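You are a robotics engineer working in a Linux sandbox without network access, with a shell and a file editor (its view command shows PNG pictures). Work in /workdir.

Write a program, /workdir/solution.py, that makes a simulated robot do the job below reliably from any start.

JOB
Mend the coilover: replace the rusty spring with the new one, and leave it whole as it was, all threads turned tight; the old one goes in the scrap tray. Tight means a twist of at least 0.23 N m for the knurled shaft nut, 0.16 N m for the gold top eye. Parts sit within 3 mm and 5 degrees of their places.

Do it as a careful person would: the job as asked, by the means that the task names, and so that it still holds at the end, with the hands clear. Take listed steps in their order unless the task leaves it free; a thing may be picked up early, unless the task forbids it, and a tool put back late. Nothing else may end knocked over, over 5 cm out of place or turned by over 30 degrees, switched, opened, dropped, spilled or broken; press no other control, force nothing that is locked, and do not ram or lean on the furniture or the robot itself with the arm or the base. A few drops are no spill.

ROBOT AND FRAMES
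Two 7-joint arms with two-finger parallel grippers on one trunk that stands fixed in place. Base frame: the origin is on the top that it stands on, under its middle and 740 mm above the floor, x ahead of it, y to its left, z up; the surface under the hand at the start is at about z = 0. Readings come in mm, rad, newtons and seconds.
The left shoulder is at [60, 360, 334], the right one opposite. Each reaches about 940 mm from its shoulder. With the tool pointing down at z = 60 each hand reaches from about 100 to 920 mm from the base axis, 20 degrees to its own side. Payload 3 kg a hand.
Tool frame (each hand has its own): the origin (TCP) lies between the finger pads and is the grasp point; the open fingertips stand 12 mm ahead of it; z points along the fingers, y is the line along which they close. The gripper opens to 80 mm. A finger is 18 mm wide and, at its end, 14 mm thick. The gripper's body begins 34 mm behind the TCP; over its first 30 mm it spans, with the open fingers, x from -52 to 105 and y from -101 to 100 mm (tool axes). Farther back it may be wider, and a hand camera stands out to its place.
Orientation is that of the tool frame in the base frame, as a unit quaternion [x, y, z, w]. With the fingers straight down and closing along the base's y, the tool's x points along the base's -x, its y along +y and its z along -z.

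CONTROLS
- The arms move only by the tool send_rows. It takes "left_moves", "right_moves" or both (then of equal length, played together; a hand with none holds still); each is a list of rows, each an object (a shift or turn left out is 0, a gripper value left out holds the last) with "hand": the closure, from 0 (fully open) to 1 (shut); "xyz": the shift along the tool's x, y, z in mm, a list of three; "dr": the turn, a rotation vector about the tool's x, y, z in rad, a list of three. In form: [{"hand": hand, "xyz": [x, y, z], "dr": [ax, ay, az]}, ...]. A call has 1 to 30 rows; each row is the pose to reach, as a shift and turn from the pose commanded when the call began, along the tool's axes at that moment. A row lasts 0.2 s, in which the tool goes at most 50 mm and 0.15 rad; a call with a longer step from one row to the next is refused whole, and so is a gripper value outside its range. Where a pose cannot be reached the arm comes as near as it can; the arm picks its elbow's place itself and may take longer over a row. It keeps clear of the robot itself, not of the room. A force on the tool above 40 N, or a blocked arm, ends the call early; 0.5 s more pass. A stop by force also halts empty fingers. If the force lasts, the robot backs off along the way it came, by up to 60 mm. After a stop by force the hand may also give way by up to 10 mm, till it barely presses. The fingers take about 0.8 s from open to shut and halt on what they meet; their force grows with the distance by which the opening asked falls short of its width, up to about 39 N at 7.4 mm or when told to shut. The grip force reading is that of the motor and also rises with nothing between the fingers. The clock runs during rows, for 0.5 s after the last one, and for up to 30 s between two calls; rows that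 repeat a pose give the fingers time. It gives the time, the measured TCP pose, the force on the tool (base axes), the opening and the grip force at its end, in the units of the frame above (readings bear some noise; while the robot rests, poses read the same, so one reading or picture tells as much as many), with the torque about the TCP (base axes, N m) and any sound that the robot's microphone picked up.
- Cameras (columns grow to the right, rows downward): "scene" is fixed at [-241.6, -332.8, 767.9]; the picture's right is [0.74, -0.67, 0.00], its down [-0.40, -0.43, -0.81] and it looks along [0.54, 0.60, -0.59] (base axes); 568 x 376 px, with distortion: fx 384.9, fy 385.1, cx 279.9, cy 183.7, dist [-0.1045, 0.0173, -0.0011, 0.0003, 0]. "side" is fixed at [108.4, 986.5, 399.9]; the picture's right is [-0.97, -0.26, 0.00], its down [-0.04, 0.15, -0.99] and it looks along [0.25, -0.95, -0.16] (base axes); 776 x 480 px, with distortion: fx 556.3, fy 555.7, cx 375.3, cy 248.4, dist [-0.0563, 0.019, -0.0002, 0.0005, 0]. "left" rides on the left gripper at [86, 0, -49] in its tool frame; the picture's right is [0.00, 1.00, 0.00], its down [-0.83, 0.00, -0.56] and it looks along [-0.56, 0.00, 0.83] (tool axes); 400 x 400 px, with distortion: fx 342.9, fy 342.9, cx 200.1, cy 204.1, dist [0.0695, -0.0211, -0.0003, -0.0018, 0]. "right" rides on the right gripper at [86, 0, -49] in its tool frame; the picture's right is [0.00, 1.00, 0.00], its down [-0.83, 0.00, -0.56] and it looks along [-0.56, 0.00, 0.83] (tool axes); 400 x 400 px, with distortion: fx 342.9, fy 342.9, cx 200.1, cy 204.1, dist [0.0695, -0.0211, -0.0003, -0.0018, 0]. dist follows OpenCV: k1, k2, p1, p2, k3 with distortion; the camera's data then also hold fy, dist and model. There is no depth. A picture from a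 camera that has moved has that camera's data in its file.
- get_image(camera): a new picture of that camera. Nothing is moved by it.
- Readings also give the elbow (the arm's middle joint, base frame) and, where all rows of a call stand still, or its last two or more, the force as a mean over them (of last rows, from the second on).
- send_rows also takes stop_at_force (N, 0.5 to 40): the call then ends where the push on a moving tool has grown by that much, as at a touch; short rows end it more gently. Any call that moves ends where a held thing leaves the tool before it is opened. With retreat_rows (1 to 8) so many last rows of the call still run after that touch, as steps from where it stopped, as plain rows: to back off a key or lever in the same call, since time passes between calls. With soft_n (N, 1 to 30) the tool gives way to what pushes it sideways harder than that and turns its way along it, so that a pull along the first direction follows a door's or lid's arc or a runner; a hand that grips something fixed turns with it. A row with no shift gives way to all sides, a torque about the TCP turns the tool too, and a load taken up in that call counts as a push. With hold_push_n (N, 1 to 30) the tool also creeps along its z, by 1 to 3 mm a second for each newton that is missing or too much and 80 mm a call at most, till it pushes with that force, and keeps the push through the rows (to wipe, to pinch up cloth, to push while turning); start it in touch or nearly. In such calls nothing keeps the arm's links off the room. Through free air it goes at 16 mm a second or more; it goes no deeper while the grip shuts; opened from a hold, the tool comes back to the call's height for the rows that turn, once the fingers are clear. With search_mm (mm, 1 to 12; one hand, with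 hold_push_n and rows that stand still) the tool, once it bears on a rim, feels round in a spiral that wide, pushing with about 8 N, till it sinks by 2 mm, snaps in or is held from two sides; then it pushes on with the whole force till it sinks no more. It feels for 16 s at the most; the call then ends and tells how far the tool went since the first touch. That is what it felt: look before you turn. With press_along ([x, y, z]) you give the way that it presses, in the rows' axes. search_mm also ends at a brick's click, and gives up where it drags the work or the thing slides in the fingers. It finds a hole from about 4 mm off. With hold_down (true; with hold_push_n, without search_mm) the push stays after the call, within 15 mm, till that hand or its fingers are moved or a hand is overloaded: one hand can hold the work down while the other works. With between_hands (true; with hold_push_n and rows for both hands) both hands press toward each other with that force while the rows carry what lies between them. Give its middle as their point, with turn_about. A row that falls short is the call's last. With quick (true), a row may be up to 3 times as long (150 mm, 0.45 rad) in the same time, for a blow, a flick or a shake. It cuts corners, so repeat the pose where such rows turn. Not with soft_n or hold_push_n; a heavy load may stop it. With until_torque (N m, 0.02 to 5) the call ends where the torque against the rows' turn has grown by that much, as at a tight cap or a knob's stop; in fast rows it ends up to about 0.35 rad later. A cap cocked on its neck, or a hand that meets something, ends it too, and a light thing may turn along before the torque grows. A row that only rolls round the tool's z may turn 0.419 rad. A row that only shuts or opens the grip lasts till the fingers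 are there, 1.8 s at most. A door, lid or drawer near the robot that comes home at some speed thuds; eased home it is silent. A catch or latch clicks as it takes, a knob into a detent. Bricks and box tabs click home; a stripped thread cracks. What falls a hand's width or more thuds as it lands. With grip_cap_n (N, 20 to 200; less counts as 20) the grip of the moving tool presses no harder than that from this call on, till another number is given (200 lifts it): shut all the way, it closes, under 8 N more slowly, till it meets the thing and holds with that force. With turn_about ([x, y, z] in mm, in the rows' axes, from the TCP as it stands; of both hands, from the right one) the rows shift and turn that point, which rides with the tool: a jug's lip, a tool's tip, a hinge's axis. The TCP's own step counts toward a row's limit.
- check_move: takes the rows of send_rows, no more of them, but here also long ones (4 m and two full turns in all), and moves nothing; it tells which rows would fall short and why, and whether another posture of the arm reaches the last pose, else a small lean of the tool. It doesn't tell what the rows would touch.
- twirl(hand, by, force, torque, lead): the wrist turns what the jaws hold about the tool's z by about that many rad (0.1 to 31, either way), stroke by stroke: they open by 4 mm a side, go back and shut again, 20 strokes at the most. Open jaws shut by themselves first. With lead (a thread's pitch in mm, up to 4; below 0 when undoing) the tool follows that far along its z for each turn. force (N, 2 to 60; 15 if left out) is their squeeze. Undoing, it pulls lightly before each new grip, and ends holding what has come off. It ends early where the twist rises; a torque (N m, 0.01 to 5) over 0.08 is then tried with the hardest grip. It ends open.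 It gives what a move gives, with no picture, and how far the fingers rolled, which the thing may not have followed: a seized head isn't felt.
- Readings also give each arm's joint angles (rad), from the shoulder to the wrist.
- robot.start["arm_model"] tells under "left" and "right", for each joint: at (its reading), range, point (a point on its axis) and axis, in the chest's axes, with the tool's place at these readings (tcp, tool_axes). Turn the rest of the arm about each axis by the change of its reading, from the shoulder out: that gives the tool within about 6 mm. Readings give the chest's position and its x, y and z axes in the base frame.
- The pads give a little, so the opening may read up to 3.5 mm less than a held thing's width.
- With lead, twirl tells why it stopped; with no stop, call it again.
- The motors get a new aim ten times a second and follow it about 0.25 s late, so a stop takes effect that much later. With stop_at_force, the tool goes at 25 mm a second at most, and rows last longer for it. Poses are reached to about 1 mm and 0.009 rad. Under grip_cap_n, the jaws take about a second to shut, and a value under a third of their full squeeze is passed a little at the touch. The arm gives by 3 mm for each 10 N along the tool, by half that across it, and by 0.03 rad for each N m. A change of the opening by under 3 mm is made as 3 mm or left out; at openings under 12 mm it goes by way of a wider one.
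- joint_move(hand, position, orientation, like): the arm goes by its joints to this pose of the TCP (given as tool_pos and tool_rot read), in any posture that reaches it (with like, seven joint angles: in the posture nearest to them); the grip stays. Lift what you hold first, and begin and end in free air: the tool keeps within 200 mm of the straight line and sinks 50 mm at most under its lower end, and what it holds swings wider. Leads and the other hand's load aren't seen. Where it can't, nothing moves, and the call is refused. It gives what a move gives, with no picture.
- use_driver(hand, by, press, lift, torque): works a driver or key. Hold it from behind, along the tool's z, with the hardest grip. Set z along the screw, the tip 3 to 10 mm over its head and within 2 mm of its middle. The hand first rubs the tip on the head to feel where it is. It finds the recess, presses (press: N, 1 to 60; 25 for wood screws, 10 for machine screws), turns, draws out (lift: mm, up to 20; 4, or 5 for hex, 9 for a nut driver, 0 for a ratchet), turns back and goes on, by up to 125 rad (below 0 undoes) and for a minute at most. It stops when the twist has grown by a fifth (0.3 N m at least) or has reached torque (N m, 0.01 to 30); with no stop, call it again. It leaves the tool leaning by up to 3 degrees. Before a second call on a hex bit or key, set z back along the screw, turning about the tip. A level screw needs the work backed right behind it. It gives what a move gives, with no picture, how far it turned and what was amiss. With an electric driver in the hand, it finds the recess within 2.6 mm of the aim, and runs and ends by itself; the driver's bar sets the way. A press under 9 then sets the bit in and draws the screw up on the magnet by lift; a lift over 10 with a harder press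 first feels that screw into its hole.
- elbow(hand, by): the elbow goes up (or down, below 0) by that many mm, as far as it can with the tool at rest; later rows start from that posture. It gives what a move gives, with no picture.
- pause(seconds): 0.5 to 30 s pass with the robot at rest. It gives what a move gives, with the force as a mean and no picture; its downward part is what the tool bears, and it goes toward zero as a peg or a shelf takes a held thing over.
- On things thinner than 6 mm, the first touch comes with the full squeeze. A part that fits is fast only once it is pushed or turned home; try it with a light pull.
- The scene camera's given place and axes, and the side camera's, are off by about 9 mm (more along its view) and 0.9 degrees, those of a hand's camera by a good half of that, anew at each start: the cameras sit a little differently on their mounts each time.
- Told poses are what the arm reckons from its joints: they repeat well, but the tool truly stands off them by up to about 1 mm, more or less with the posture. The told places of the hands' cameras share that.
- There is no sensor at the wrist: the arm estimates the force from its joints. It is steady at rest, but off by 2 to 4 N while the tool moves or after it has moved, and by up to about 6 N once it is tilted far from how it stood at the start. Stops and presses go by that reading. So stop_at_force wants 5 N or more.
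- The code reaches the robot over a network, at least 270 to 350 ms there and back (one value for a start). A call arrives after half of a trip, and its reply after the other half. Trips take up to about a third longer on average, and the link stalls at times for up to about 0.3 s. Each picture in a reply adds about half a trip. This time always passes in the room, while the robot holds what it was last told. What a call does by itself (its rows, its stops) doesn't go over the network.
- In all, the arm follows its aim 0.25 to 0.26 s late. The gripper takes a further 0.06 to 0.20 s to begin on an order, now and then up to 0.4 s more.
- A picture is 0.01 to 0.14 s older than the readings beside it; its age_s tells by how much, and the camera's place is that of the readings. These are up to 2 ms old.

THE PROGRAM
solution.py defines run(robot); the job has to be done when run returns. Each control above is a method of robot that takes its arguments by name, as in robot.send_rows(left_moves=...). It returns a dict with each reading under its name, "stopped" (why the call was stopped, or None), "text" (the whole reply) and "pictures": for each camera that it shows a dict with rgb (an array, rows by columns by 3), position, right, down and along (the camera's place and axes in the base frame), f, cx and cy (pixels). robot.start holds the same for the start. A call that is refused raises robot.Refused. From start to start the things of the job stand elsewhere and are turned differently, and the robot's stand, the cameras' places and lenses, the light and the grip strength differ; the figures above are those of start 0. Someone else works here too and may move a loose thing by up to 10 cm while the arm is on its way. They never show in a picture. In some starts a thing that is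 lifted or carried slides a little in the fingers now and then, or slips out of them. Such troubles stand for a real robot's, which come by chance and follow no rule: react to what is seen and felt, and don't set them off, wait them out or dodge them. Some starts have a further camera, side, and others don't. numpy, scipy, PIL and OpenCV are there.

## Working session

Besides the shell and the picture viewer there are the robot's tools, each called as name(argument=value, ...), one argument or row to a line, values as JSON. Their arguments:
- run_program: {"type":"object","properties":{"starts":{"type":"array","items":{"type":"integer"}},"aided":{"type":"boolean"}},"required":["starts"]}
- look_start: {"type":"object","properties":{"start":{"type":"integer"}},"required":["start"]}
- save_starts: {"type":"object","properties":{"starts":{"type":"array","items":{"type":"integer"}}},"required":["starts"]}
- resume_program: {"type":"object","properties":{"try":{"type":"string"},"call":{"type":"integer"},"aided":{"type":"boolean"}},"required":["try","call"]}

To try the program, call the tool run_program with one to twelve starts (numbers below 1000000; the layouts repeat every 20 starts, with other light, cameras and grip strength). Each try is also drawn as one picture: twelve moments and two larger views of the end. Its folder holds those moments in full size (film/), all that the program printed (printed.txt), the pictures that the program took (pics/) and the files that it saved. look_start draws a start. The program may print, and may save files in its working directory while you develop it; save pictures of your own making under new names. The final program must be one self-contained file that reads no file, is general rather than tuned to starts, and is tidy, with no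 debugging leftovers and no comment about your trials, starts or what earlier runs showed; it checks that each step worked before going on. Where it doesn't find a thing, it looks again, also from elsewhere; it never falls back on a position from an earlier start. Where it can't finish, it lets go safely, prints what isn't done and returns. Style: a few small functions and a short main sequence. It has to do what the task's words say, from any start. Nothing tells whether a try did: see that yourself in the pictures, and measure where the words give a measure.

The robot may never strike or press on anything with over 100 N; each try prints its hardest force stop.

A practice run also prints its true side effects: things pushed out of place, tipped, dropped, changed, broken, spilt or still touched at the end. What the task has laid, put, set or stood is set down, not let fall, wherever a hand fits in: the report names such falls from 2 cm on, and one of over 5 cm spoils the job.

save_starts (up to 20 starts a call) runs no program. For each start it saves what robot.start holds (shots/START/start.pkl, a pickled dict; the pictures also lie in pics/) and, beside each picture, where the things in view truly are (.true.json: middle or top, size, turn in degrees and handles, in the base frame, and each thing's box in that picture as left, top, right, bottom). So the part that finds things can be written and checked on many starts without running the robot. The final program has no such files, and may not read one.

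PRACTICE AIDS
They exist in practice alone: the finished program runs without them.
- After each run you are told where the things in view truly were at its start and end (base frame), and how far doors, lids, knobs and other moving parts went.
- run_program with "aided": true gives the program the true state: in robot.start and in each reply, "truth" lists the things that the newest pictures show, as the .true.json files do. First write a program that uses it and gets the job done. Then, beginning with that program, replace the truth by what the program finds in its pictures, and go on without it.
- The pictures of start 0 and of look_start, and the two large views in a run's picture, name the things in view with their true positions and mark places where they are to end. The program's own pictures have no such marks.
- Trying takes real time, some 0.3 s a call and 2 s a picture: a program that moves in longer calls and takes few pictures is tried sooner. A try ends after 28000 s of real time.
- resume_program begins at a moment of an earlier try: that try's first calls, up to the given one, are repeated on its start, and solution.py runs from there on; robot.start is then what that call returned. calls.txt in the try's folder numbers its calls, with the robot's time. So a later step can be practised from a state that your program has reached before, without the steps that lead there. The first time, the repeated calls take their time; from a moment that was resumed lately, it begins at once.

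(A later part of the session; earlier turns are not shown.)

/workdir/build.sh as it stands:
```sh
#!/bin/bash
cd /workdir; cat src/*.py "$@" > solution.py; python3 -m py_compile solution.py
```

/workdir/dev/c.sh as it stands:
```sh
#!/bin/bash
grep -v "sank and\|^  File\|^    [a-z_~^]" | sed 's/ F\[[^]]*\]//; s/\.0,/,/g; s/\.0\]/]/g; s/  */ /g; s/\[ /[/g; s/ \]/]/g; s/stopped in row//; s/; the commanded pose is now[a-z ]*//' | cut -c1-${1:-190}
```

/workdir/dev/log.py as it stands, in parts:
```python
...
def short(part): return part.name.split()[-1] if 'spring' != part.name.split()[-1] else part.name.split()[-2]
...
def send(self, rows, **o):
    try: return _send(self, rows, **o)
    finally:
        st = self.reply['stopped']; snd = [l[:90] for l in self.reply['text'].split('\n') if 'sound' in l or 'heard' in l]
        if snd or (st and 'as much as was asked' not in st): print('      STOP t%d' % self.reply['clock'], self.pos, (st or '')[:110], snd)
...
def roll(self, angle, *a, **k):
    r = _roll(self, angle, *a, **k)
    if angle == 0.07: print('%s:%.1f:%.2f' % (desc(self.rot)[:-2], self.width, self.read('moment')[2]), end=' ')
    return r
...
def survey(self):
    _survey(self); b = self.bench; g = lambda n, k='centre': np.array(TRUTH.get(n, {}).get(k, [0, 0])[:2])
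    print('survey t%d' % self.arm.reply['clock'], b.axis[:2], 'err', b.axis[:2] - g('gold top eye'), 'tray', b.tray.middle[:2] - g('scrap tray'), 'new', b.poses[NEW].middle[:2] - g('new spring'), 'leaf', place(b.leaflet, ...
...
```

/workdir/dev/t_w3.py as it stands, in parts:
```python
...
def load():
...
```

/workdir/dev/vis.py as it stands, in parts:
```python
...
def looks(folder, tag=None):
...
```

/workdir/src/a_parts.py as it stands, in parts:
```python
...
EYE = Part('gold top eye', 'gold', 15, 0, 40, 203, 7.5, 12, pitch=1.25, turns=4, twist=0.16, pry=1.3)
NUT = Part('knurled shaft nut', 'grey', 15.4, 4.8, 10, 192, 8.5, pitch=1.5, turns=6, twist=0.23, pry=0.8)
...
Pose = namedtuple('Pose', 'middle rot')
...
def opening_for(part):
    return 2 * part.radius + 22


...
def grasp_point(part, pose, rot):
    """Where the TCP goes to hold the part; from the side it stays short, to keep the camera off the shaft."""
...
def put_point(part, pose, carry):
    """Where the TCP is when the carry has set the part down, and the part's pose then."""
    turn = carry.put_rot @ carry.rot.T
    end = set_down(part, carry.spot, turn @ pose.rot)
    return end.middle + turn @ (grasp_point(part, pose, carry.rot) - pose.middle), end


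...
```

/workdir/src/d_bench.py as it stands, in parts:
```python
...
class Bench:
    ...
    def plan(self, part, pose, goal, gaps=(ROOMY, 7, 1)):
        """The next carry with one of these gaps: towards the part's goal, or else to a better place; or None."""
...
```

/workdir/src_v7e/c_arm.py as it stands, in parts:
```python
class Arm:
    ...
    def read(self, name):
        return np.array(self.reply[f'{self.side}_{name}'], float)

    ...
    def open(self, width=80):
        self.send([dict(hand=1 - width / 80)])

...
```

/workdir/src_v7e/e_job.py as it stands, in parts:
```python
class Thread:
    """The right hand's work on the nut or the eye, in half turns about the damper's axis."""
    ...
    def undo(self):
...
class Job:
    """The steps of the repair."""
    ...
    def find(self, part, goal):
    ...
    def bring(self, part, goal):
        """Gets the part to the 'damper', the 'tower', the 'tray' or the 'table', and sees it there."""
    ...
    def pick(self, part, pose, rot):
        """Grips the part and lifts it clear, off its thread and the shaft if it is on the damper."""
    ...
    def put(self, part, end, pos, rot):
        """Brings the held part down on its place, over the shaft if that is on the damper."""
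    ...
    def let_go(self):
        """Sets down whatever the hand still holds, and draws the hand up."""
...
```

```bash
cd /workdir; cat > dev/pull.py <<'E'

PULLS = open('pulls.txt', 'w', buffering=1)
def _lifts(self):
    a = self.arm; z0, f0 = a.pos[2], a.read('wrist_force')[2]
    a.send([dict(xyz=[0, 0, -5])]); m = a.pos[2] - z0
    PULLS.write('undo %s m %.2f f %.1f %.1f\n' % (short(self.part), m, f0, a.read('wrist_force')[2]))
    if m > 2.8: return True
    a.send([dict(xyz=[0, 0, 5])]); return False
Thread.lifts = _lifts
def _mini(robot):
    job = Job(robot); job.survey(); b = job.bench; a = job.right
    for part, offs in ((EYE, (0, 5, 0, -5, 0, 6, 0, -4)), (NUT, (0, 0, 0, 0))):
        job.bring(part, 'table')
        for off in offs:
            try:
                pose = job.find(part, 'damper'); c = b.plan(part, pose, 'damper')
                if not c or c.spot[2] < 100: job.bring(part, 'table'); continue
                pose = Pose(pose.middle + off * c.rot[:, 0], pose.rot)
                job.pick(part, pose, c.rot); pos, end = put_point(part, pose, c); job.put(part, end, pos, c.put_rot)
                touched = bool(a.reply['stopped'])
                a.roll(np.pi / 2, part.pitch); z, f = [a.pos[2]], [a.read('wrist_force')[2]]
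                for d in (5, 2):
                    a.send([dict(xyz=[0, 0, -d])]); z.append(a.pos[2]); f.append(a.read('wrist_force')[2])
                PULLS.write('start %s off %d touched %d m %s f %s\n' % (short(part), off, touched, np.round(np.diff(z), 2), np.round(f, 1)))
                if z[2] - z[0] < 4:
                    a.send([dict(xyz=[0, 0, 7])]); a.roll(-np.pi / 2, part.pitch); Thread(a, b, part).undo()
                job.put(part, pose, grasp_point(part, pose, c.rot), c.rot); a.open(opening_for(part))
            except Retry as e:
                print('retry', e); job.let_go(); job.bring(part, 'table')
    print('done')
_run = _mini
E
./build.sh dev/log.py dev/pull.py; cat dev/t_bad.py | head -40; ls dev
```

```text
from t_plan import *
np.set_printoptions(precision=1)
def rebuild(l, i):
    B, R, L = bench(i); s = l['bench']
    B.axis, B.side_error, B.tower, B.tray, B.leaflet = s['axis'], s.get('side_error', np.zeros(3)), s['tower'], Pose(*s['tray']), Pose(*s['leaflet'])
    B.furnish(B.tray, B.leaflet); B.damper_side = s.get('damper_side', SIDES[0]); B.tower_side, B.side_room = s.get('tower_side'), s.get('side_room')
    B.poses = {PARTS[n]: Pose(*q) for n, q in s['poses'].items()}
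    return B
def cases(run):
    Ls = looks(run, 'look'); i = int(run.split('start')[1]) % 20; k = 0
    while k + 1 < len(Ls):
        a, b = Ls[k:k + 2]
        if a['tag'] != b['tag'] or not np.allclose(a['guess'][0][0], b['guess'][0][0]): k += 1; continue
        k += 2; B = rebuild(a, i); part = PARTS[a['tag'][5:]]; g = Pose(*a['guess'][0])
        if np.allclose(g.middle, B.poses[part].middle): g = B.poses[part]
        yield b['clock'], part, [View(l['pic'], l['err']) for l in (a, b)], g, B, a['truth'].get(part.name) or b['truth'].get(part.name), a
if __name__ == '__main__':
    ims = []
    for clock, part, W, g, B, t, a in cases(sys.argv[1]):
        if any(abs(clock - float(x)) < 1.5 for x in sys.argv[2:]):
            f = locate(W, part, g, B); sh = shape_of(part)
            tf = t and refine(W, sh, Pose(np.array(t['centre'], float), attitude(t['yaw']) if t['tilt'] < 5 else f.pose.rot), (1, 1, 0), (0, 0, 3))
            print(int(clock), part.name, 'guess', g.middle, round(tilt_of(g.rot[:, 2])), 'fit %.2f' % f.score, f.pose.middle, round(tilt_of(f.pose.rot[:, 2])), 'true', t and (t['centre'], t['yaw'], t['tilt'], round(tf.score, 2)))
            ims += [draw(v, [(sh, f.pose)], 1.5 + k * .5, 150) for k, v in enumerate(W)]
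    sheet(ims, 4)
aid0.py
aid1.py
base.py
c.sh
cams.pkl
drop.py
e1.py
e10.py
e11.py
e12.py
e13.py
e14.py
e15.py
e16.py
e2.py
e20.py
e3.py
e4.py
e5.py
e6.py
e7.py
e8.py
e9.py
fling.py
flip.py
k1.py
k2.py
kin.py
log.py
mont.py
perch.py
pull.py
s_eye.py
show.sh
stats.py
sub.py
t_all.py
t_bad.py
t_bias.py
t_bias2.py
t_bundle.py
t_calib.py
t_chk.py
t_col.py
t_d1.py
t_d2.py
t_d3.py
t_d4.py
t_drop.py
t_f.py
t_fallen.py
t_flip.py
t_grid.py
t_ik.py
t_j.py
t_lay.py
t_leaf.py
t_loc.py
t_loop.py
t_m2.py
t_m3.py
t_main.py
t_near.py
t_ortho.py
t_ortho2.py
t_over.py
t_over2.py
t_plan.py
t_rh.py
t_search.py
t_self.py
t_show.py
t_slide.py
t_survey.py
t_top.py
t_w2.py
t_w3.py
t_w4.py
t_w5.py
t_wall.py
t_wall2.py
t_why.py
trace.py
tv.py
vis.py
x1.py
x2.py
x3.py
```

run_program(
  starts=[420,421,423,424,427,429,431,433],
  aided=true,
)

```text
start 420: the program ran to its end; ended at 1294 s after 623 calls; force stops 1, the hardest at 40 N; side effects: none; picture: runs/054_start420/film.png
truly, at the start (base frame, mm): new spring middle [198.0, 177.0, 13.0], turned 117.0 degrees; red spring coupler middle [318.0, 170.0, 80.0], turned -90.0 degrees; yellow main spring middle [318.0, 170.0, 124.0], turned -90.0 degrees; white spring seat middle [318.0, 170.0, 166.0], turned -90.0 degrees; bronze thrust washer middle [318.0, 170.0, 176.0], turned -90.0 degrees; black top perch middle [318.0, 170.0, 186.0], turned -90.0 degrees; knurled shaft nut middle [318.0, 170.0, 197.0], turned -90.0 degrees; gold top eye middle [318.0, 170.0, 223.0], turned -90.0 degrees; rusty spring middle [318.0, 170.0, 63.0], turned -90.0 degrees; scrap top [322.0, -40.0, 4.0], turned -92.0 degrees; leaflet middle [598.0, 228.0, 133.0], turned -93.0 degrees
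truly, at the end (base frame, mm): new spring middle [198.0, 177.0, 13.0], turned 117.0 degrees; red spring coupler middle [318.0, 170.0, 80.0], turned -90.0 degrees; yellow main spring middle [318.0, 170.0, 124.0], turned -90.0 degrees; white spring seat middle [318.0, 170.0, 166.0], turned -90.0 degrees; bronze thrust washer middle [318.0, 170.0, 176.0], turned -90.0 degrees; black top perch middle [318.0, 170.0, 186.0], turned -90.0 degrees; knurled shaft nut middle [207.0, -34.0, 5.0], turned 53.0 degrees; gold top eye middle [511.0, -191.0, 20.0], turned -78.0 degrees; rusty spring middle [318.0, 170.0, 63.0], turned -90.0 degrees; scrap top [322.0, -40.0, 4.0], turned -92.0 degrees; scrap tray middle [322.0, -40.0, 14.0], turned -92.0 degrees
cpu 46 slips 0 BAD 0 FAIL 0 done

start 421: the program ran to its end; ended at 1208 s after 594 calls; force stops 0; side effects: none; picture: runs/054_start421/film.png
truly, at the start (base frame, mm): new spring middle [133.0, 41.0, 13.0], turned -10.0 degrees; red spring coupler middle [268.0, 70.0, 80.0], turned -90.0 degrees; yellow main spring middle [268.0, 70.0, 124.0], turned -90.0 degrees; white spring seat middle [268.0, 70.0, 166.0], turned -90.0 degrees; bronze thrust washer middle [268.0, 70.0, 176.0], turned -90.0 degrees; black top perch middle [268.0, 70.0, 186.0], turned -90.0 degrees; knurled shaft nut middle [268.0, 70.0, 197.0], turned -90.0 degrees; gold top eye middle [268.0, 70.0, 223.0], turned -90.0 degrees; rusty spring middle [268.0, 70.0, 63.0], turned -90.0 degrees; scrap top [289.0, -202.0, 4.0], turned -112.0 degrees; leaflet middle [510.0, 125.0, 133.0], turned -80.0 degrees
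truly, at the end (base frame, mm): new spring middle [133.0, 41.0, 13.0], turned -10.0 degrees; red spring coupler middle [268.0, 70.0, 80.0], turned -90.0 degrees; yellow main spring middle [268.0, 70.0, 124.0], turned -90.0 degrees; white spring seat middle [268.0, 70.0, 166.0], turned -90.0 degrees; bronze thrust washer middle [268.0, 70.0, 176.0], turned -90.0 degrees; black top perch middle [268.0, 70.0, 186.0], turned -90.0 degrees; knurled shaft nut middle [397.0, -251.0, 5.0], turned -60.0 degrees; gold top eye middle [376.0, -76.0, 20.0], turned -121.0 degrees; rusty spring middle [268.0, 70.0, 63.0], turned -90.0 degrees; scrap top [289.0, -202.0, 4.0], turned -112.0 degrees; scrap tray middle [289.0, -202.0, 14.0], turned -112.0 degrees; leaflet middle [510.0, 125.0, 133.0], turned -80.0 degrees
cpu 35 slips 0 BAD 0 FAIL 0 done

start 423: the program ran to its end; ended at 1199 s after 594 calls; force stops 0; side effects: none; picture: runs/054_start423/film.png
truly, at the start (base frame, mm): new spring middle [220.0, 307.0, 13.0], turned 61.0 degrees; red spring coupler middle [268.0, 170.0, 80.0], turned -90.0 degrees; yellow main spring middle [268.0, 170.0, 124.0], turned -90.0 degrees; white spring seat middle [268.0, 170.0, 166.0], turned -90.0 degrees; bronze thrust washer middle [268.0, 170.0, 176.0], turned -90.0 degrees; black top perch middle [268.0, 170.0, 186.0], turned -90.0 degrees; knurled shaft nut middle [268.0, 170.0, 197.0], turned -90.0 degrees; gold top eye middle [268.0, 170.0, 223.0], turned -90.0 degrees; rusty spring middle [268.0, 170.0, 63.0], turned -90.0 degrees; scrap top [457.0, -21.0, 4.0], turned -118.0 degrees
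truly, at the end (base frame, mm): new spring middle [220.0, 307.0, 13.0], turned 61.0 degrees; red spring coupler middle [268.0, 170.0, 80.0], turned -90.0 degrees; yellow main spring middle [268.0, 170.0, 124.0], turned -90.0 degrees; white spring seat middle [268.0, 170.0, 166.0], turned -90.0 degrees; bronze thrust washer middle [268.0, 170.0, 176.0], turned -90.0 degrees; black top perch middle [268.0, 170.0, 186.0], turned -90.0 degrees; knurled shaft nut middle [354.0, 106.0, 5.0], turned 165.0 degrees; gold top eye middle [253.0, 32.0, 20.0], turned -110.0 degrees; rusty spring middle [268.0, 170.0, 63.0], turned -90.0 degrees; scrap top [457.0, -21.0, 4.0], turned -118.0 degrees; scrap tray middle [457.0, -21.0, 14.0], turned -118.0 degrees; leaflet middle [546.0, 388.0, 133.0], turned -95.0 degrees
cpu 30 slips 0 BAD 3 FAIL 0 done

start 424: the program ran to its end; ended at 1252 s after 588 calls; force stops 0; side effects: none; picture: runs/054_start424/film.png
truly, at the start (base frame, mm): new spring middle [360.0, 290.0, 13.0], turned -143.0 degrees; red spring coupler middle [368.0, 70.0, 80.0], turned -90.0 degrees; yellow main spring middle [368.0, 70.0, 124.0], turned -90.0 degrees; white spring seat middle [368.0, 70.0, 166.0], turned -90.0 degrees; bronze thrust washer middle [368.0, 70.0, 176.0], turned -90.0 degrees; black top perch middle [368.0, 70.0, 186.0], turned -90.0 degrees; knurled shaft nut middle [368.0, 70.0, 197.0], turned -90.0 degrees; gold top eye middle [368.0, 70.0, 223.0], turned -90.0 degrees; rusty spring middle [368.0, 70.0, 63.0], turned -90.0 degrees; scrap top [469.0, -258.0, 4.0], turned -65.0 degrees; leaflet middle [575.0, 350.0, 133.0], turned -103.0 degrees
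truly, at the end (base frame, mm): new spring middle [360.0, 290.0, 13.0], turned -143.0 degrees; red spring coupler middle [368.0, 70.0, 80.0], turned -90.0 degrees; yellow main spring middle [368.0, 70.0, 124.0], turned -90.0 degrees; white spring seat middle [368.0, 70.0, 166.0], turned -90.0 degrees; bronze thrust washer middle [368.0, 70.0, 176.0], turned -90.0 degrees; black top perch middle [368.0, 70.0, 186.0], turned -90.0 degrees; knurled shaft nut middle [282.0, -26.0, 5.0], turned 29.0 degrees; gold top eye middle [283.0, 175.0, 20.0], turned -97.0 degrees; rusty spring middle [368.0, 70.0, 63.0], turned -90.0 degrees; scrap top [469.0, -258.0, 4.0], turned -65.0 degrees; scrap tray middle [469.0, -258.0, 14.0], turned -65.0 degrees
cpu 28 slips 0 BAD 0 FAIL 0 done

start 427: the program ran to its end; ended at 2166 s after 926 calls; force stops 0; side effects: none; picture: runs/054_start427/film.png
truly, at the start (base frame, mm): new spring middle [320.0, 423.0, 13.0], turned 24.0 degrees; red spring coupler middle [368.0, 220.0, 80.0], turned -90.0 degrees; yellow main spring middle [368.0, 220.0, 124.0], turned -90.0 degrees; white spring seat middle [368.0, 220.0, 166.0], turned -90.0 degrees; black top perch middle [368.0, 220.0, 186.0], turned -90.0 degrees; knurled shaft nut middle [368.0, 220.0, 197.0], turned -90.0 degrees; gold top eye middle [368.0, 220.0, 223.0], turned -90.0 degrees; rusty spring middle [368.0, 220.0, 63.0], turned -90.0 degrees; scrap top [429.0, -76.0, 4.0], turned -118.0 degrees; leaflet middle [574.0, 277.0, 133.0], turned -76.0 degrees
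truly, at the end (base frame, mm): new spring middle [320.0, 423.0, 13.0], turned 24.0 degrees; red spring coupler middle [368.0, 220.0, 80.0], turned -90.0 degrees; yellow main spring middle [368.0, 220.0, 124.0], turned -90.0 degrees; white spring seat middle [368.0, 220.0, 166.0], turned -90.0 degrees; black top perch middle [368.0, 220.0, 186.0], turned -90.0 degrees; knurled shaft nut middle [396.0, 61.0, 5.0], turned -90.0 degrees; gold top eye middle [256.0, 56.0, 20.0], turned 135.0 degrees; rusty spring middle [368.0, 220.0, 63.0], turned -90.0 degrees; scrap top [432.0, -78.0, 4.0], turned -120.0 degrees; scrap tray middle [432.0, -78.0, 14.0], turned -120.0 degrees; leaflet middle [574.0, 277.0, 133.0], turned -76.0 degrees
cpu 77 slips 4 BAD 17 FAIL 5 done

start 429: the program ran to its end; ended at 1173 s after 632 calls; force stops 0; side effects: none; picture: runs/054_start429/film.png
truly, at the start (base frame, mm): new spring middle [228.0, 49.0, 13.0], turned -161.0 degrees; red spring coupler middle [318.0, 70.0, 80.0], turned -90.0 degrees; yellow main spring middle [318.0, 70.0, 124.0], turned -90.0 degrees; white spring seat middle [318.0, 70.0, 166.0], turned -90.0 degrees; bronze thrust washer middle [318.0, 70.0, 176.0], turned -90.0 degrees; black top perch middle [318.0, 70.0, 186.0], turned -90.0 degrees; knurled shaft nut middle [318.0, 70.0, 197.0], turned -90.0 degrees; gold top eye middle [318.0, 70.0, 223.0], turned -90.0 degrees; rusty spring middle [318.0, 70.0, 63.0], turned -90.0 degrees; scrap top [349.0, -222.0, 4.0], turned -51.0 degrees; leaflet middle [544.0, 363.0, 133.0], turned -83.0 degrees
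truly, at the end (base frame, mm): new spring middle [228.0, 49.0, 13.0], turned -161.0 degrees; red spring coupler middle [318.0, 70.0, 80.0], turned -90.0 degrees; yellow main spring middle [318.0, 70.0, 124.0], turned -90.0 degrees; white spring seat middle [318.0, 70.0, 166.0], turned -90.0 degrees; bronze thrust washer middle [318.0, 70.0, 176.0], turned -90.0 degrees; black top perch middle [318.0, 70.0, 186.0], turned -90.0 degrees; knurled shaft nut middle [219.0, -79.0, 5.0], turned 89.0 degrees; gold top eye middle [233.0, 144.0, 20.0], turned -91.0 degrees; rusty spring middle [318.0, 70.0, 63.0], turned -90.0 degrees; scrap top [349.0, -222.0, 4.0], turned -51.0 degrees; scrap tray middle [349.0, -222.0, 14.0], turned -51.0 degrees
CRASH     ~~~~~~~~~^^^^^^^^^^^^^^^
  File "solution.py", line 1105, in bring
    raise GiveUp(f'the {part.name} did not get to the {goal}')
<run_path>.GiveUp: the knurled shaft nut did not get to the table

cpu 35 slips 1 BAD 0 FAIL 41 <run_path>.GiveUp: the knurled shaft nut did not get to the table

start 431: the program ran to its end; ended at 4601 s after 1637 calls; force stops 1, the hardest at 40 N; side effects: none; picture: runs/054_start431/film.png
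truly, at the start (base frame, mm): new spring middle [282.0, 338.0, 13.0], turned -160.0 degrees; red spring coupler middle [368.0, 120.0, 80.0], turned -90.0 degrees; yellow main spring middle [368.0, 120.0, 124.0], turned -90.0 degrees; white spring seat middle [368.0, 120.0, 166.0], turned -90.0 degrees; bronze thrust washer middle [368.0, 120.0, 176.0], turned -90.0 degrees; black top perch middle [368.0, 120.0, 186.0], turned -90.0 degrees; knurled shaft nut middle [368.0, 120.0, 197.0], turned -90.0 degrees; gold top eye middle [368.0, 120.0, 223.0], turned -90.0 degrees; rusty spring middle [368.0, 120.0, 63.0], turned -90.0 degrees; scrap top [363.0, -121.0, 4.0], turned -114.0 degrees; scrap tray middle [363.0, -121.0, 14.0], turned -114.0 degrees; leaflet middle [554.0, 213.0, 133.0], turned -81.0 degrees
truly, at the end (base frame, mm): new spring middle [282.0, 338.0, 13.0], turned -160.0 degrees; red spring coupler middle [368.0, 120.0, 80.0], turned -90.0 degrees; yellow main spring middle [368.0, 120.0, 124.0], turned -90.0 degrees; white spring seat middle [368.0, 120.0, 166.0], turned -90.0 degrees; bronze thrust washer middle [368.0, 120.0, 176.0], turned -90.0 degrees; black top perch middle [368.0, 120.0, 186.0], turned -90.0 degrees; knurled shaft nut middle [268.0, 208.0, 5.0], turned -2.0 degrees; gold top eye middle [413.0, -268.0, 20.0], turned 18.0 degrees; rusty spring middle [368.0, 120.0, 63.0], turned -90.0 degrees; scrap top [389.0, -366.0, 4.0], turned 17.0 degrees; leaflet middle [556.0, 221.0, 133.0], turned -81.0 degrees
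cpu 174 slips 4 BAD 24 FAIL 0 done

start 433: the program ran to its end; ended at 1097 s after 566 calls; force stops 2, the hardest at 40 N; side effects: none; picture: runs/054_start433/film.png
truly, at the start (base frame, mm): new spring middle [343.0, 136.0, 13.0], turned -154.0 degrees; red spring coupler middle [368.0, 20.0, 80.0], turned -90.0 degrees; yellow main spring middle [368.0, 20.0, 124.0], turned -90.0 degrees; white spring seat middle [368.0, 20.0, 166.0], turned -90.0 degrees; bronze thrust washer middle [368.0, 20.0, 176.0], turned -90.0 degrees; black top perch middle [368.0, 20.0, 186.0], turned -90.0 degrees; knurled shaft nut middle [368.0, 20.0, 197.0], turned -90.0 degrees; gold top eye middle [368.0, 20.0, 223.0], turned -90.0 degrees; rusty spring middle [368.0, 20.0, 63.0], turned -90.0 degrees; scrap top [393.0, -186.0, 4.0], turned -90.0 degrees; leaflet middle [581.0, 182.0, 133.0], turned -88.0 degrees
truly, at the end (base frame, mm): new spring middle [343.0, 136.0, 13.0], turned -154.0 degrees; red spring coupler middle [368.0, 20.0, 80.0], turned -90.0 degrees; yellow main spring middle [368.0, 20.0, 124.0], turned -90.0 degrees; white spring seat middle [368.0, 20.0, 166.0], turned -90.0 degrees; bronze thrust washer middle [368.0, 20.0, 176.0], turned -90.0 degrees; black top perch middle [368.0, 20.0, 186.0], turned -90.0 degrees; knurled shaft nut middle [300.0, 203.0, 5.0], turned 90.0 degrees; gold top eye middle [220.0, -23.0, 20.0], turned -85.0 degrees; rusty spring middle [368.0, 20.0, 63.0], turned -90.0 degrees; scrap top [393.0, -186.0, 4.0], turned -90.0 degrees; leaflet middle [581.0, 182.0, 133.0], turned -88.0 degrees; scrap tray middle [393.0, -186.0, 14.0], turned -90.0 degrees
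cpu 31 slips 0 BAD 5 FAIL 0 done
```

```bash
cd /workdir; cat runs/054_*/pulls.txt | python3 -c "
import sys,re,numpy as np,collections
D=collections.defaultdict(list)
for l in sys.stdin:
    w=l.split(); n=[float(x) for x in re.findall(r'-?\d+\.?\d*',l)]
    if w[0]=='undo': D[('undo',w[1],n[0]>2.8)].append(n)
    else: D[('start',w[1],n[2]+n[3]>4,int(n[1]))].append(n[2:])
np.set_printoptions(precision=2,suppress=True)
for k in sorted(D):
    a=np.array(D[k]); print(k,len(a),'min',a.min(0),'med',np.median(a,0),'max',a.max(0))
print(sorted(round(x[0],1) for k in D if k[0]=='start' for x in D[k]))
"
```

```text
('start', 'eye', False, 0) 2 min [  0.    0.    3.1  -6.8 -10.6] med [ 0.05  0.    5.55 -4.75 -8.75] max [ 0.1  0.   8.  -2.7 -6.9]
('start', 'eye', False, 1) 24 min [  0.    0.   -1.7 -15.  -22.6] med [  0.     0.    -0.05 -10.3  -14.8 ] max [  0.1   0.1   3.5  -8.6 -12.4]
('start', 'eye', True, 0) 13 min [ 1.9  1.7  3.5 -2.1 -1.9] med [ 2.7  2.2  5.  -0.2 -0.6] max [3.3 2.4 6.1 1.4 2.1]
('start', 'eye', True, 1) 19 min [ 4.2  1.2 -1.4 -2.3 -2.5] med [ 4.7  1.9  0.  -0.9 -0.9] max [5.2 2.5 2.2 1.4 1.4]
('start', 'nut', False, 0) 17 min [  0.    0.    1.8  -7.9 -13. ] med [ 0.   0.   5.2 -4.8 -8.9] max [ 0.1  0.1 14.7  3.4 -1.3]
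('start', 'nut', False, 1) 10 min [ -0.2   0.   -0.9 -12.9 -17.7] med [  0.     0.     1.35 -10.3  -14.75] max [  0.1   0.1   3.3  -8.2 -12.2]
('undo', 'eye', False) 67 min [  0.   -1.7 -14.4] med [  0.    0.5 -10.7] max [2.7 7.5 0.8]
('undo', 'eye', True) 33 min [ 3.1 -1.4 -2.3] med [ 4.9  0.6 -0.4] max [5.7 5.7 0.8]
('undo', 'nut', False) 100 min [  0.   -2.7 -13.9] med [  0.    0.6 -10.6] max [ 0.5 13.2  2.9]
('undo', 'nut', True) 35 min [ 2.9 -1.2 -2.2] med [ 4.8  1.5 -0.3] max [5.5 6.4 2.5]
[-0.2, -0.1, 0.0, 0.0, 0.0, 0.0, 0.0, 0.0, 0.0, 0.0, 0.0, 0.0, 0.0, 0.0, 0.0, 0.0, 0.0, 0.0, 0.0, 0.0, 0.0, 0.0, 0.0, 0.0, 0.0, 0.0, 0.0, 0.0, 0.0, 0.0, 0.0, 0.0, 0.0, 0.0, 0.0, 0.0, 0.0, 0.0, 0.0, 0.0, 0.0, 0.0, 0.1, 0.1, 0.1, 0.1, 0.1, 0.1, 0.1, 0.1, 0.1, 0.1, 0.1, 1.9, 2.2, 2.4, 2.5, 2.5, 2.6, 2.7, 2.8, 2.9, 3.0, 3.1, 3.3, 3.3, 4.2, 4.2, 4.3, 4.4, 4.5, 4.5, 4.6, 4.6, 4.6, 4.7, 4.7, 4.7, 4.8, 4.8, 4.8, 4.8, 4.9, 5.0, 5.2]
```

```bash
cd /workdir; grep -n -m1 FAIL runs/054_start429/log.txt; awk '/FAIL/{n++} n<5{print}' runs/054_start429/log.txt | tail -22 | dev/c.sh 230; cat runs/054_start429/joint.txt | tail -3
```

```text
77:      FAIL [218.7 -79.9 275. ] 105/0 at t1056 r105/0 [218.5 -79.9  73.7] w30.2 F[-0.6 -0.5 -1.3] [ 2.5 -0.7 -1.8  2.8 -1.4  0.7 -3. ] None
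 undo t928 r0/0 [317.6 69.6 217.9] w29.0 M 0.08 [([318, 70, 210], 0, 0)] axis [318.1 69.8]
 put t941 r225/0 [219.3 -40. 13.1] w29.0 [([220, -40, 5], -135, 0)] dev 7 5
look nut t959 r60/0 0.82 [220.6 -39.7 5.] tilt 0 err [0.6 0.3 0.] tt 0 
 plan nut damper () r225/0 > [318.1 69.8 192.] 270/0
 pick t977 r225/0 [220.2 -39.8 13.5] w29.0 [([220, -40, 5], -135, 0)] dev 3 2
 STOP t979 [220.9 -39.5 157.5]  5 (right hand): the held thing left the tool[]
 put RAISED it slipped out of the fingers t979 r225/0 [220.9 -39.5 157.5] w0.0 [([219, -74, 11], 94, 10)] dev 1 4
retry it slipped out of the fingers
look nut t997 r60/0 0.83 [218.4 -79.2 5.] tilt 0 err [1.4 -0.2 0.] tt 0 
look nut t1016 r165/35 0.72 [218.7 -79.4 5.] tilt 0 err [1.7 -0.4 0.] tt 0 
look nut t1033 r165/35 0.72 [218.7 -79.5 5.] tilt 0 err [1.7 -0.5 0.] tt 0 
 plan nut damper () r105/0 > [318.1 69.8 192.] 270/0
 pick t1055 r105/0 [218.7 -79.9 13.3] w30.2 [([218, -79, 5], 88, 0)] dev 63 222
 FAIL [218.7 -79.9 275.] 105/0 at t1056 r105/0 [218.5 -79.9 73.7] w30.2 [2.5 -0.7 -1.8 2.8 -1.4 0.7 -3.] None
 put RAISED the arm did not get there t1056 r105/0 [218.5 -79.9 73.7] w30.2 [([218, -79, 65], 88, 0)] noIK
retry the arm did not get there
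 FAIL [218.7 -58.9 360.] 270/20 at t1066 r105/0 [218.4 -80.2 75.8] w79.9 [2.4 -0.8 -1.7 2.8 -1.4 0.8 -3.] the arm did not get there
knurled shaft nut: the arm did not get there
 FAIL [218.1 -80.6 360.] 240/20 at t1069 r105/0 [218.4 -79.8 76.6] w79.9 [2.4 -0.8 -1.7 2.8 -1.4 0.8 -3.] the arm did not get there
knurled shaft nut: the arm did not get there
 FAIL [250.6 39.5 360.] 75/0 at t1073 r105/0 [218.4 -79.8 76.6] w79.9 [2.4 -0.8 -1.7 2.8 -1.4 0.8 -3.] the arm did not get there
knurled shaft nut: the arm did not get there
r t1021 ok1 sink 8 dev 11 span 1.20 miss 0.04 dt 2.6 hold 0
r t1029 ok1 sink 8 dev 11 span 1.22 miss 0.01 dt 2.7 hold 0
r t1039 ok1 sink 0 dev 18 span 4.39 miss 0.01 dt 7.0 hold 0
```

```bash
cd /workdir; grep -n "furnish\|STOP.*tool\|40\b.*N\|overload" runs/054_start431/log.txt | dev/c.sh 150 | head -40; python3 - <<'E'
import pickle
f=open('/workdir/runs/054_start431/looks.pkl','rb'); last=None
while 1:
    try: d=pickle.load(f)
    except EOFError: break
    t=d['truth'].get('scrap tray') or d['truth'].get('scrap')
    if t:
        c=t.get('centre') or t.get('top')
        if last!=(c[:2],t['yaw']): print(int(d['clock']),c,t['yaw'],t.get('tilt')); last=(c[:2],t['yaw'])
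E
```

```text
1: furnish [array([4.4, 1.9]), array([24.4, 0.8])]
7: STOP t205 [280.4 218.8 27.1]  8 (right hand): the force on the tool passed its limit at 40 N (the readings are from after the []
29: furnish [array([4.6, 2.3]), array([16.5, 1.])]
51: STOP t832 [499.8 -102.7 186.1]  3 (right hand): the held thing left the tool['heard: thud']
56: furnish [array([4.4, 2.]), array([20.8, 4.2])]
155: STOP t1826 [506.1 -158. 148.9]  4 (right hand): the held thing left the tool[]
321: STOP t4582 [296.9 185.3 275.1]  3 (right hand): the held thing left the tool['heard: thud']
7 [363.0, -121.0, 4.0] -114.0 None
1907 [452.0, -220.0, 14.0] -46.0 0
2027 [461.0, -220.0, 14.0] -38.0 0
2172 [468.0, -218.0, 14.0] -33.0 0
2249 [622.0, -149.0, 14.0] 88.0 0
2329 [620.0, -144.0, 14.0] 94.0 0
2403 [620.0, -143.0, 14.0] 94.0 0
2540 [621.0, -143.0, 14.0] 94.0 0
2609 [616.0, -140.0, 14.0] 98.0 0
2681 [582.0, -224.0, 14.0] 89.0 0
2759 [579.0, -223.0, 14.0] 90.0 0
2898 [580.0, -223.0, 14.0] 90.0 0
3039 [576.0, -222.0, 14.0] 92.0 0
3113 [522.0, -257.0, 14.0] 89.0 0
3187 [520.0, -253.0, 14.0] 94.0 0
3320 [520.0, -254.0, 14.0] 94.0 0
3379 [522.0, -258.0, 14.0] 95.0 0
3452 [521.0, -254.0, 14.0] 100.0 0
3530 [276.0, -111.0, 14.0] 43.0 0
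3599 [274.0, -107.0, 14.0] 45.0 0
3658 [273.0, -108.0, 14.0] 46.0 0
3787 [140.0, 12.0, 14.0] -94.0 0
3870 [383.0, -369.0, 14.0] 9.0 0
3940 [389.0, -366.0, 14.0] 17.0 0
```

View /workdir/runs/054_start431/film.png

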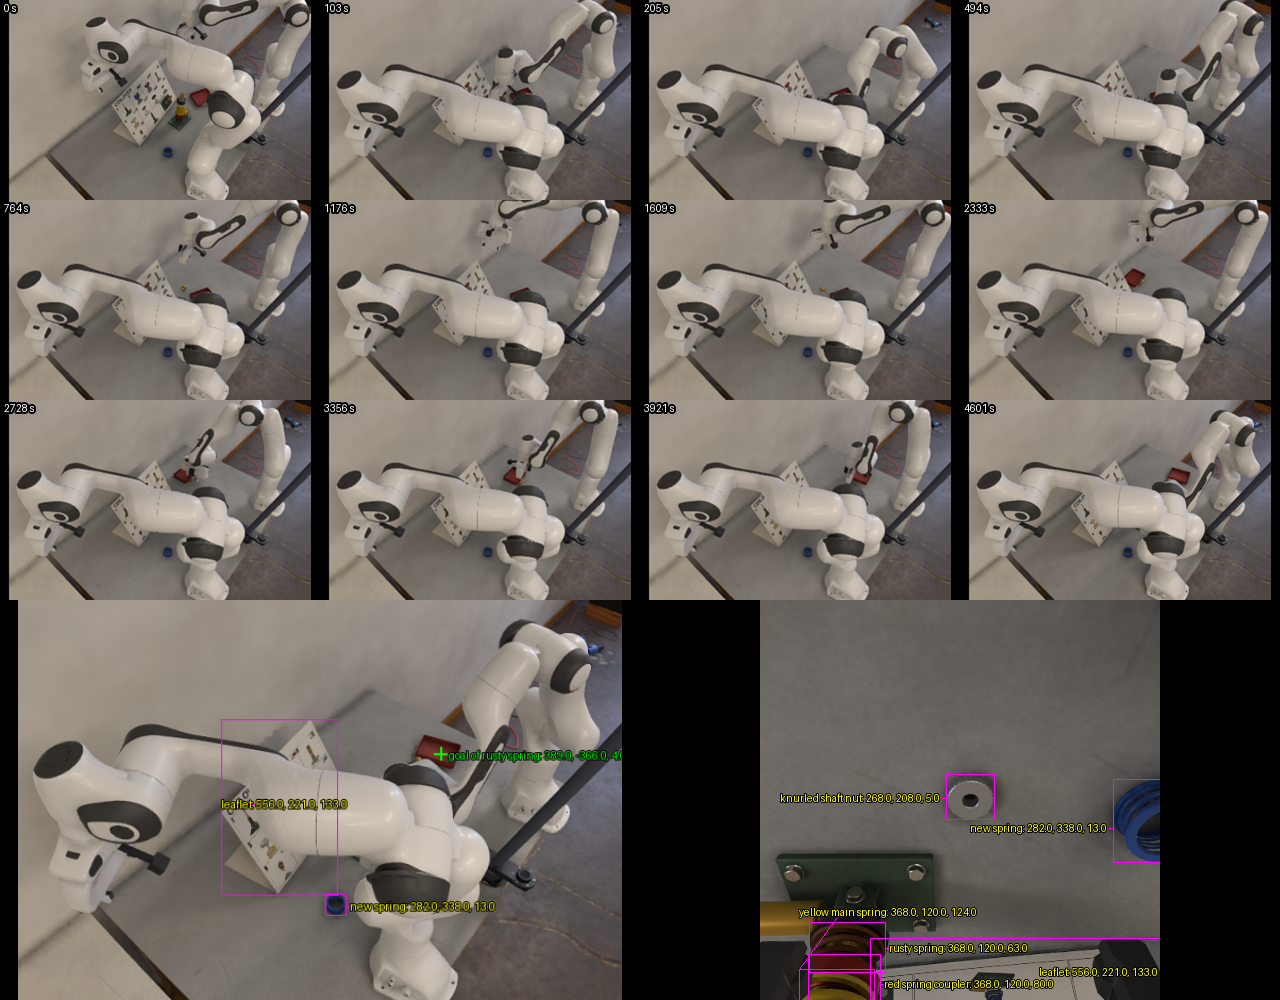

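```bash
cd /workdir; sed -n '152,205p' runs/054_start431/log.txt | dev/c.sh 170
```

```text
look eye t1805 r120/0 0.51 [505.9 -158. 20.] tilt 0 err [1.9 0. 0.] tt 0 dh 4 
 plan eye damper () r274/0 > [369. 119.7 203.] 270/0
 pick t1824 r274/0 [506.4 -158.8 27.5] w13.7 [([506, -158, 20], 94, 1)] dev 0 1
 STOP t1826 [506.1 -158. 148.9]  4 (right hand): the held thing left the tool[]
 put RAISED it slipped out of the fingers t1826 r274/0 [506.1 -158. 148.9] w0.0 [([436, -129, 15], -176, 81)] dev 0 1
retry it slipped out of the fingers
look eye t1844 r120/0 0.60 [433.9 -128. 14.2] tilt 73 err [1.9 1. 0.2] tt 79 dh 17 
look eye t1866 r120/0 0.51 [434. -128.4 14.1] tilt 80 err [2. 0.6 0.1] tt 79 dh 0 
 plan eye table () r247/0 > [480 -160 0] 315/0
 pick t1889 r247/0 [438.5 -118.2 20.5] w17.4 [([435, -132, 15], -115, 80)] dev 1 0
 put t1899 r315/0 [473.4 -153.5 20.6] w17.4 [([484, -161, 15], -46, 80)] dev 10 14
look eye t1919 r120/0 0.47 [490.1 -159.4 16.1] tilt 26 err [6.1 0.6 2.1] tt 81 dh -8 BAD
 plan eye table () r213/0 > [500 -160 0] 210/27
 pick RAISED something is in the way of the fingers t1935 r213/0 [487.5 -162.1 40.] w52.4 [([485, -160, 14], -37, 81)] dev 6 11
gold top eye: something is in the way of the fingers
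look eye t1978 r165/0 0.40 [485.3 -160.1 13.4] tilt 81 err [0.3 -0.1 -0.6] tt 81 dh 3 
 plan eye table () r146/0 > [560 -160 0] 135/73
 pick RAISED the fingers did not get it squarely t2004 r147/0 [474.7 -153.8 20.3] w17.6 [([487, -159, 14], -38, 81)] dev 4 6
gold top eye: the fingers did not get it squarely
look eye t2048 r285/0 0.41 [487.5 -158.1 13.4] tilt 81 err [0.5 -0.1 -0.6] tt 81 dh 1 
 plan eye table () r243/0 > [560 -160 0] 270/0
 pick RAISED something is in the way of the fingers t2069 r243/0 [487.4 -158. 40.2] w51.8 [([487, -158, 14], -29, 81)] dev 3 5
gold top eye: something is in the way of the fingers
look eye t2111 r105/0 0.42 [487.6 -158.1 13.4] tilt 81 err [0.6 -0.1 -0.6] tt 81 dh 2 
 plan eye table () r333/0 > [560 -160 0] 270/0
 pick RAISED the fingers did not get it squarely t2144 r333/0 [477.4 -152.4 19.6] w17.9 [([490, -156, 14], -34, 81)] dev 0 1
gold top eye: the fingers did not get it squarely
look eye t2193 r300/0 0.40 [491. -155. 13.4] tilt 81 err [1. -0. -0.6] tt 81 dh 2 
 plan eye table () r173/0 > [560 -160 0] 270/0
 pick t2224 r173/0 [480.6 -153.6 19.4] w17.1 [([496, -152, 14], -6, 81)] dev 0 1
 put t2235 r270/0 [561.5 -168.5 19.3] w17.1 [([558, -152, 14], 93, 82)] dev 4 9
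look eye t2271 r150/0 0.43 [558.8 -151.5 13.4] tilt 81 err [1.8 0.5 -0.6] tt 81 dh 2 
 plan eye table () r280/-15 > [560 -160 0] 150/66
 pick RAISED the fingers did not get it squarely t2303 r279/-15 [561. -162.8 18.8] w18.2 [([556, -151, 14], 97, 81)] dev 1 3
gold top eye: the fingers did not get it squarely
look eye t2351 r315/0 0.36 [557.2 -150.8 13.4] tilt 81 err [1.2 0.2 -0.6] tt 81 dh 2 
 plan eye table () r105/50 > [520 -220 0] 270/-31
 pick RAISED something is in the way of the fingers t2379 r105/50 [558.8 -158.2 34.1] w52.4 [([556, -151, 14], 103, 81)] dev 1 22
gold top eye: something is in the way of the fingers
look eye t2424 r120/0 0.39 [557.2 -151. 13.4] tilt 81 err [1.2 -0. -0.6] tt 81 dh 1 
 plan eye table () r195/0 > [520 -220 0] 270/0
 pick RAISED something is in the way of the fingers t2446 r195/0 [556.8 -151.9 40.1] w52.1 [([556, -151, 14], 103, 81)] dev 1 4
gold top eye: something is in the way of the fingers
look eye t2491 r225/0 0.44 [557.7 -150.9 13.4] tilt 81 err [1.7 0.1 -0.6] tt 81 dh 2 
 plan eye table () r15/0 > [520 -220 0] 270/0
 pick RAISED something is in the way of the fingers t2518 r15/0 [558.3 -151. 39.9] w52.1 [([556, -151, 14], 103, 81)] dev 1 4
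gold top eye: something is in the way of the fingers
look eye t2561 r105/0 0.55 [557.1 -150.8 13.4] tilt 81 err [1.1 0.2 -0.6] tt 81 dh 0 
 plan eye table () r103/0 > [520 -220 0] 270/0
 pick RAISED the fingers did not get it squarely t2583 r104/0 [558.9 -163.1 20.] w17.9 [([553, -151, 14], 97, 81)] dev 0 1
gold top eye: the fingers did not get it squarely
look eye t2630 r45/0 0.43 [554.7 -150.5 13.4] tilt 81 err [1.7 0.5 -0.6] tt 81 dh 1 
 plan eye table () r303/0 > [520 -220 0] 270/0
 pick t2658 r304/0 [560.5 -158.9 18.8] w17.1 [([549, -147, 14], 124, 81)] dev 1 1
```

```bash
cd /workdir; grep -n "FAIL\|BAD\|RAISED\|STOP\|JOINT" runs/054_start427/log.txt | dev/c.sh 165 | head -50; grep -h "^survey" runs/05[34]_*/log.txt | sed 's/.*\] err \(.*\) side.*/\1/' | sed 's/  */ /g'
```

```text
47: STOP t618 [352.1 59.9 275.5]  13 (right hand): the held thing left the tool['heard: thud']
48: put RAISED it slipped out of the fingers t618 r267/0 [352.1 59.9 275.5] w0.0 [([363, 6, 27], 95, 94)] dev 1 2
59: STOP t745 [330.8 53.1 170.7]  5 (right hand): the held thing left the tool[]
60: put RAISED it slipped out of the fingers t745 r81/0 [330.8 53.1 170.7] w0.0 [([172, 176, 14], 140, 98)] dev 3 10
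62:look eye t767 r60/0 0.07 [351.3 72.3 82.5] tilt 30 err [178.3 -101.7 73.5] tt 99 dh -63 BAD
67: STOP t838 [259.8 48.1 275.4]  5 (right hand): the held thing left the tool['heard: thud']
68: put RAISED it slipped out of the fingers t838 r270/0 [259.8 48.1 275.4] w0.0 [([102, 171, 52], 2, 30)] dev 2 5
70:look eye t875 r30/0 0.00 [263.4 66.4 70.] tilt 104 err [285.4 -108.6 61.] tt 99 dh -58 BAD
72:look eye t923 r135/0 0.36 [397.3 169.4 23.8] tilt 98 err [419.3 -5.6 14.8] tt 99 dh 46 BAD
73:look eye t942 r300/0 0.14 [362. 174. 21.4] tilt 81 err [384. -1. 12.4] tt 99 dh 21 BAD
74:look eye t968 r315/0 0.16 [357.4 165.2 20.4] tilt 30 err [379.4 -9.8 11.4] tt 99 dh 54 BAD
75:look eye t990 r345/0 0.40 [431.3 251.9 15.2] tilt 98 err [453.3 76.9 6.2] tt 99 dh -20 BAD
76:look eye t1008 r135/0 0.45 [399.4 173.9 31.9] tilt 83 err [421.4 -1.1 22.9] tt 99 dh 59 BAD
77:look eye t1038 r225/0 0.39 [404.2 256.6 34.8] tilt 13 err [426.2 81.6 25.8] tt 99 dh -87 BAD
78:look eye t1069 r165/0 0.33 [401.6 176.2 27.4] tilt 81 err [423.6 1.2 18.4] tt 99 dh -85 BAD
79:look eye t1100 r225/0 0.42 [405.7 254.6 34.3] tilt 17 err [427.7 79.6 25.3] tt 99 dh -75 BAD
80:look eye t1126 r255/0 0.45 [339.6 169.3 31.] tilt 91 err [361.6 -5.7 22.] tt 99 dh 49 BAD
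81:look eye t1142 r30/0 0.16 [416.1 217.4 -1.] tilt 84 err [438.1 42.4 -10.] tt 99 dh 5 BAD
82:look eye t1176 r240/0 0.20 [367.8 185.1 25.8] tilt 71 err [389.8 10.1 16.8] tt 99 dh 75 BAD
85: FAIL [-17.2 175.2 15.8] 359/50 at t1225 l359/50 [-17.3 174.9 98.1] w51.8 [2.1 -0. 0.3 2.9 -0.6 1. -0.2] it slipped out of the fingers
86: pick RAISED the arm did not get there t1225 l359/50 [-17.3 174.9 98.1] w51.8 [([-22, 175, 9], -139, 99)] dev 0 0
88:look eye t1249 r315/-20 0.80 [-25.1 175.6 9.8] tilt 99 err [-3.1 0.6 0.8] tt 99 dh 2 BAD
91: JOINT l clear True [162.3 60. 360.] 180/35 from 43/35 
92: JOINT l clear True [399.3 360.2 454.5] 180/0 from 43/35 
93: FAIL [162.3 60. 360.] 180/35 at t1281 l43/35 [-26.4 174.6 360.8] w39.0 [2. -0.7 0.1 2.6 -0.1 1.8 -0.3] it slipped out of the fingers
94: put RAISED the arm did not get there t1281 l43/35 [-26.4 174.6 360.8] w39.0 [([-24, 177, 352], -137, 94)] dev 2 13
97:look eye t1315 r315/-21 0.79 [-25.8 176.1 9.8] tilt 99 err [-3.8 1.1 0.8] tt 99 dh 2 BAD
99: JOINT l clear True [-28.4 171.4 360.] 61/35 from 207/-2 
100: JOINT l clear True [-28.4 171.4 360.] 61/35 from 180/0 
101: FAIL [-28.4 171.4 360.] 61/35 at t1327 l180/0 [399.3 360.5 454.4] w51.8 [0. -0.7 -0. 2.4 0. 1.4 -0.] it slipped out of the fingers
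102: pick RAISED the arm did not get there t1327 l180/0 [399.3 360.5 454.4] w51.8 [([-22, 175, 9], -136, 99)] dev 1 0
104:look eye t1348 r315/-20 0.78 [-25.5 175.5 9.8] tilt 98 err [-3.5 0.5 0.8] tt 99 dh 2 BAD
107: JOINT l clear True [159.7 60.2 360.] 150/50 from 31/50 
108: JOINT l clear True [399.3 360.2 454.5] 180/0 from 31/50 
109: FAIL [159.7 60.2 360.] 150/50 at t1381 l31/50 [-25.6 174.6 360.] w39.0 [2.1 -0.6 0.1 2.6 -0.2 1.9 -0.4] it slipped out of the fingers
110: put RAISED the arm did not get there t1381 l31/50 [-25.6 174.6 360.] w39.0 [([-21, 177, 352], -151, 87)] dev 3 14
113:look eye t1419 r315/-20 0.77 [-24.1 179.5 9.8] tilt 98 err [-3.1 0.5 0.8] tt 99 dh 2 BAD
115: JOINT l clear True [-26.8 178. 360.] 29/50 from 69/44 stopped (left hand): the arm was blocked (arm near the robot's body); the comman
117: JOINT l clear True [161.5 57.3 360.] 120/50 from 29/50 
122: JOINT r clear True [237.1 65.1 360.] 300/64 from 27/-25 
123: JOINT r clear True [399.2 -359.8 454.5] 180/0 from 350/-20 stopped (right hand): the held thing left the tool
124: FAIL [237.1 65.1 360.] 300/64 at t1542 r350/-20 [262.1 13.7 382.6] w0.0 [0.9 -0.3 0. 2.3 0.3 1.4 -2.1] it slipped out of the fingers
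125: put RAISED the arm did not get there t1542 r350/-20 [262.1 13.7 382.6] w0.0 [([340, 29, 24], -14, 71)] dev 1 0
[-0.1 -1.6] tray [6.4 0.7] new [ 6.7 -1. ] leaf [17.4 -3.6] wall 440
[ 0.2 -1.2] tray [5.8 1.8] new [6.3 1.4] leaf [9.8 0.7] wall 435
[-0.5 -1. ] tray [ 3.4 -0.6] new [ 3.2 -0.3] leaf [8.5 0.4] wall 438
[-1.5 -0.2] tray [1.4 3.2] new [1.9 0.7] leaf [ 9.7 -1.4] wall 435
[-0.3 0. ] tray [7.2 4.2] new [6.1 1.8] leaf [11.1 4.3] wall 440
[-1.7 0.4] tray [2.2 2.2] new [2.2 1. ] leaf [10.4 3.1] wall 435
[-0.8 -0.4] tray [2. 2.1] new [ 3.8 -0.1] leaf [5.8 0.7] wall 436
[0.7 0.7] tray [ 5.4 -2.3] new [ 5. -1.1] leaf [22.1 -8.6] wall 437
[-0.5 -1.8] tray [ 7.9 -0.1] new [ 9.1 -2.9] leaf [9. 0.7] wall 440
[-0.3 1.1] tray [ 4.3 -0.4] new [ 3.4 -1.2] leaf [26. 1.6] wall 434
[ 1.7 -0.3] tray [7.7 0.1] new [ 7. -0.3] leaf [17. -0.5] wall 438
[-0.2 1.1] tray [6.1 4.2] new [6.2 1.6] leaf [12. -2.] wall 440
[ 1.7 -0.1] tray [5.9 1.6] new [ 6.5 -0.3] leaf [20.4 -3.1] wall 436
[0.6 1.1] tray [6.6 3.3] new [6.7 2.1] leaf [10. 1.6] wall 439
[-1.9 -0.3] tray [2.4 2.8] new [ 2.5 -0.3] leaf [8. 1.1] wall 435
[ 0.7 -1.3] tray [ 3.1 -1.1] new [ 3.4 -3.7] leaf [15.8 -6.7] wall 433
[-1. -1.2] tray [ 0.5 -0.7] new [ 2.5 -2.7] leaf [ 5.8 -2. ] wall 430
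[0.9 0.2] tray [4.3 2.8] new [4. 0.7] leaf [7.7 1.6] wall 433
[1.2 0.7] tray [4.4 1.9] new [5.6 0.7] leaf [24.4 0.8] wall 434
[-0.1 1. ] tray [4.1 0.5] new [ 3.8 -0.6] leaf [11.6 0.7] wall 438
```

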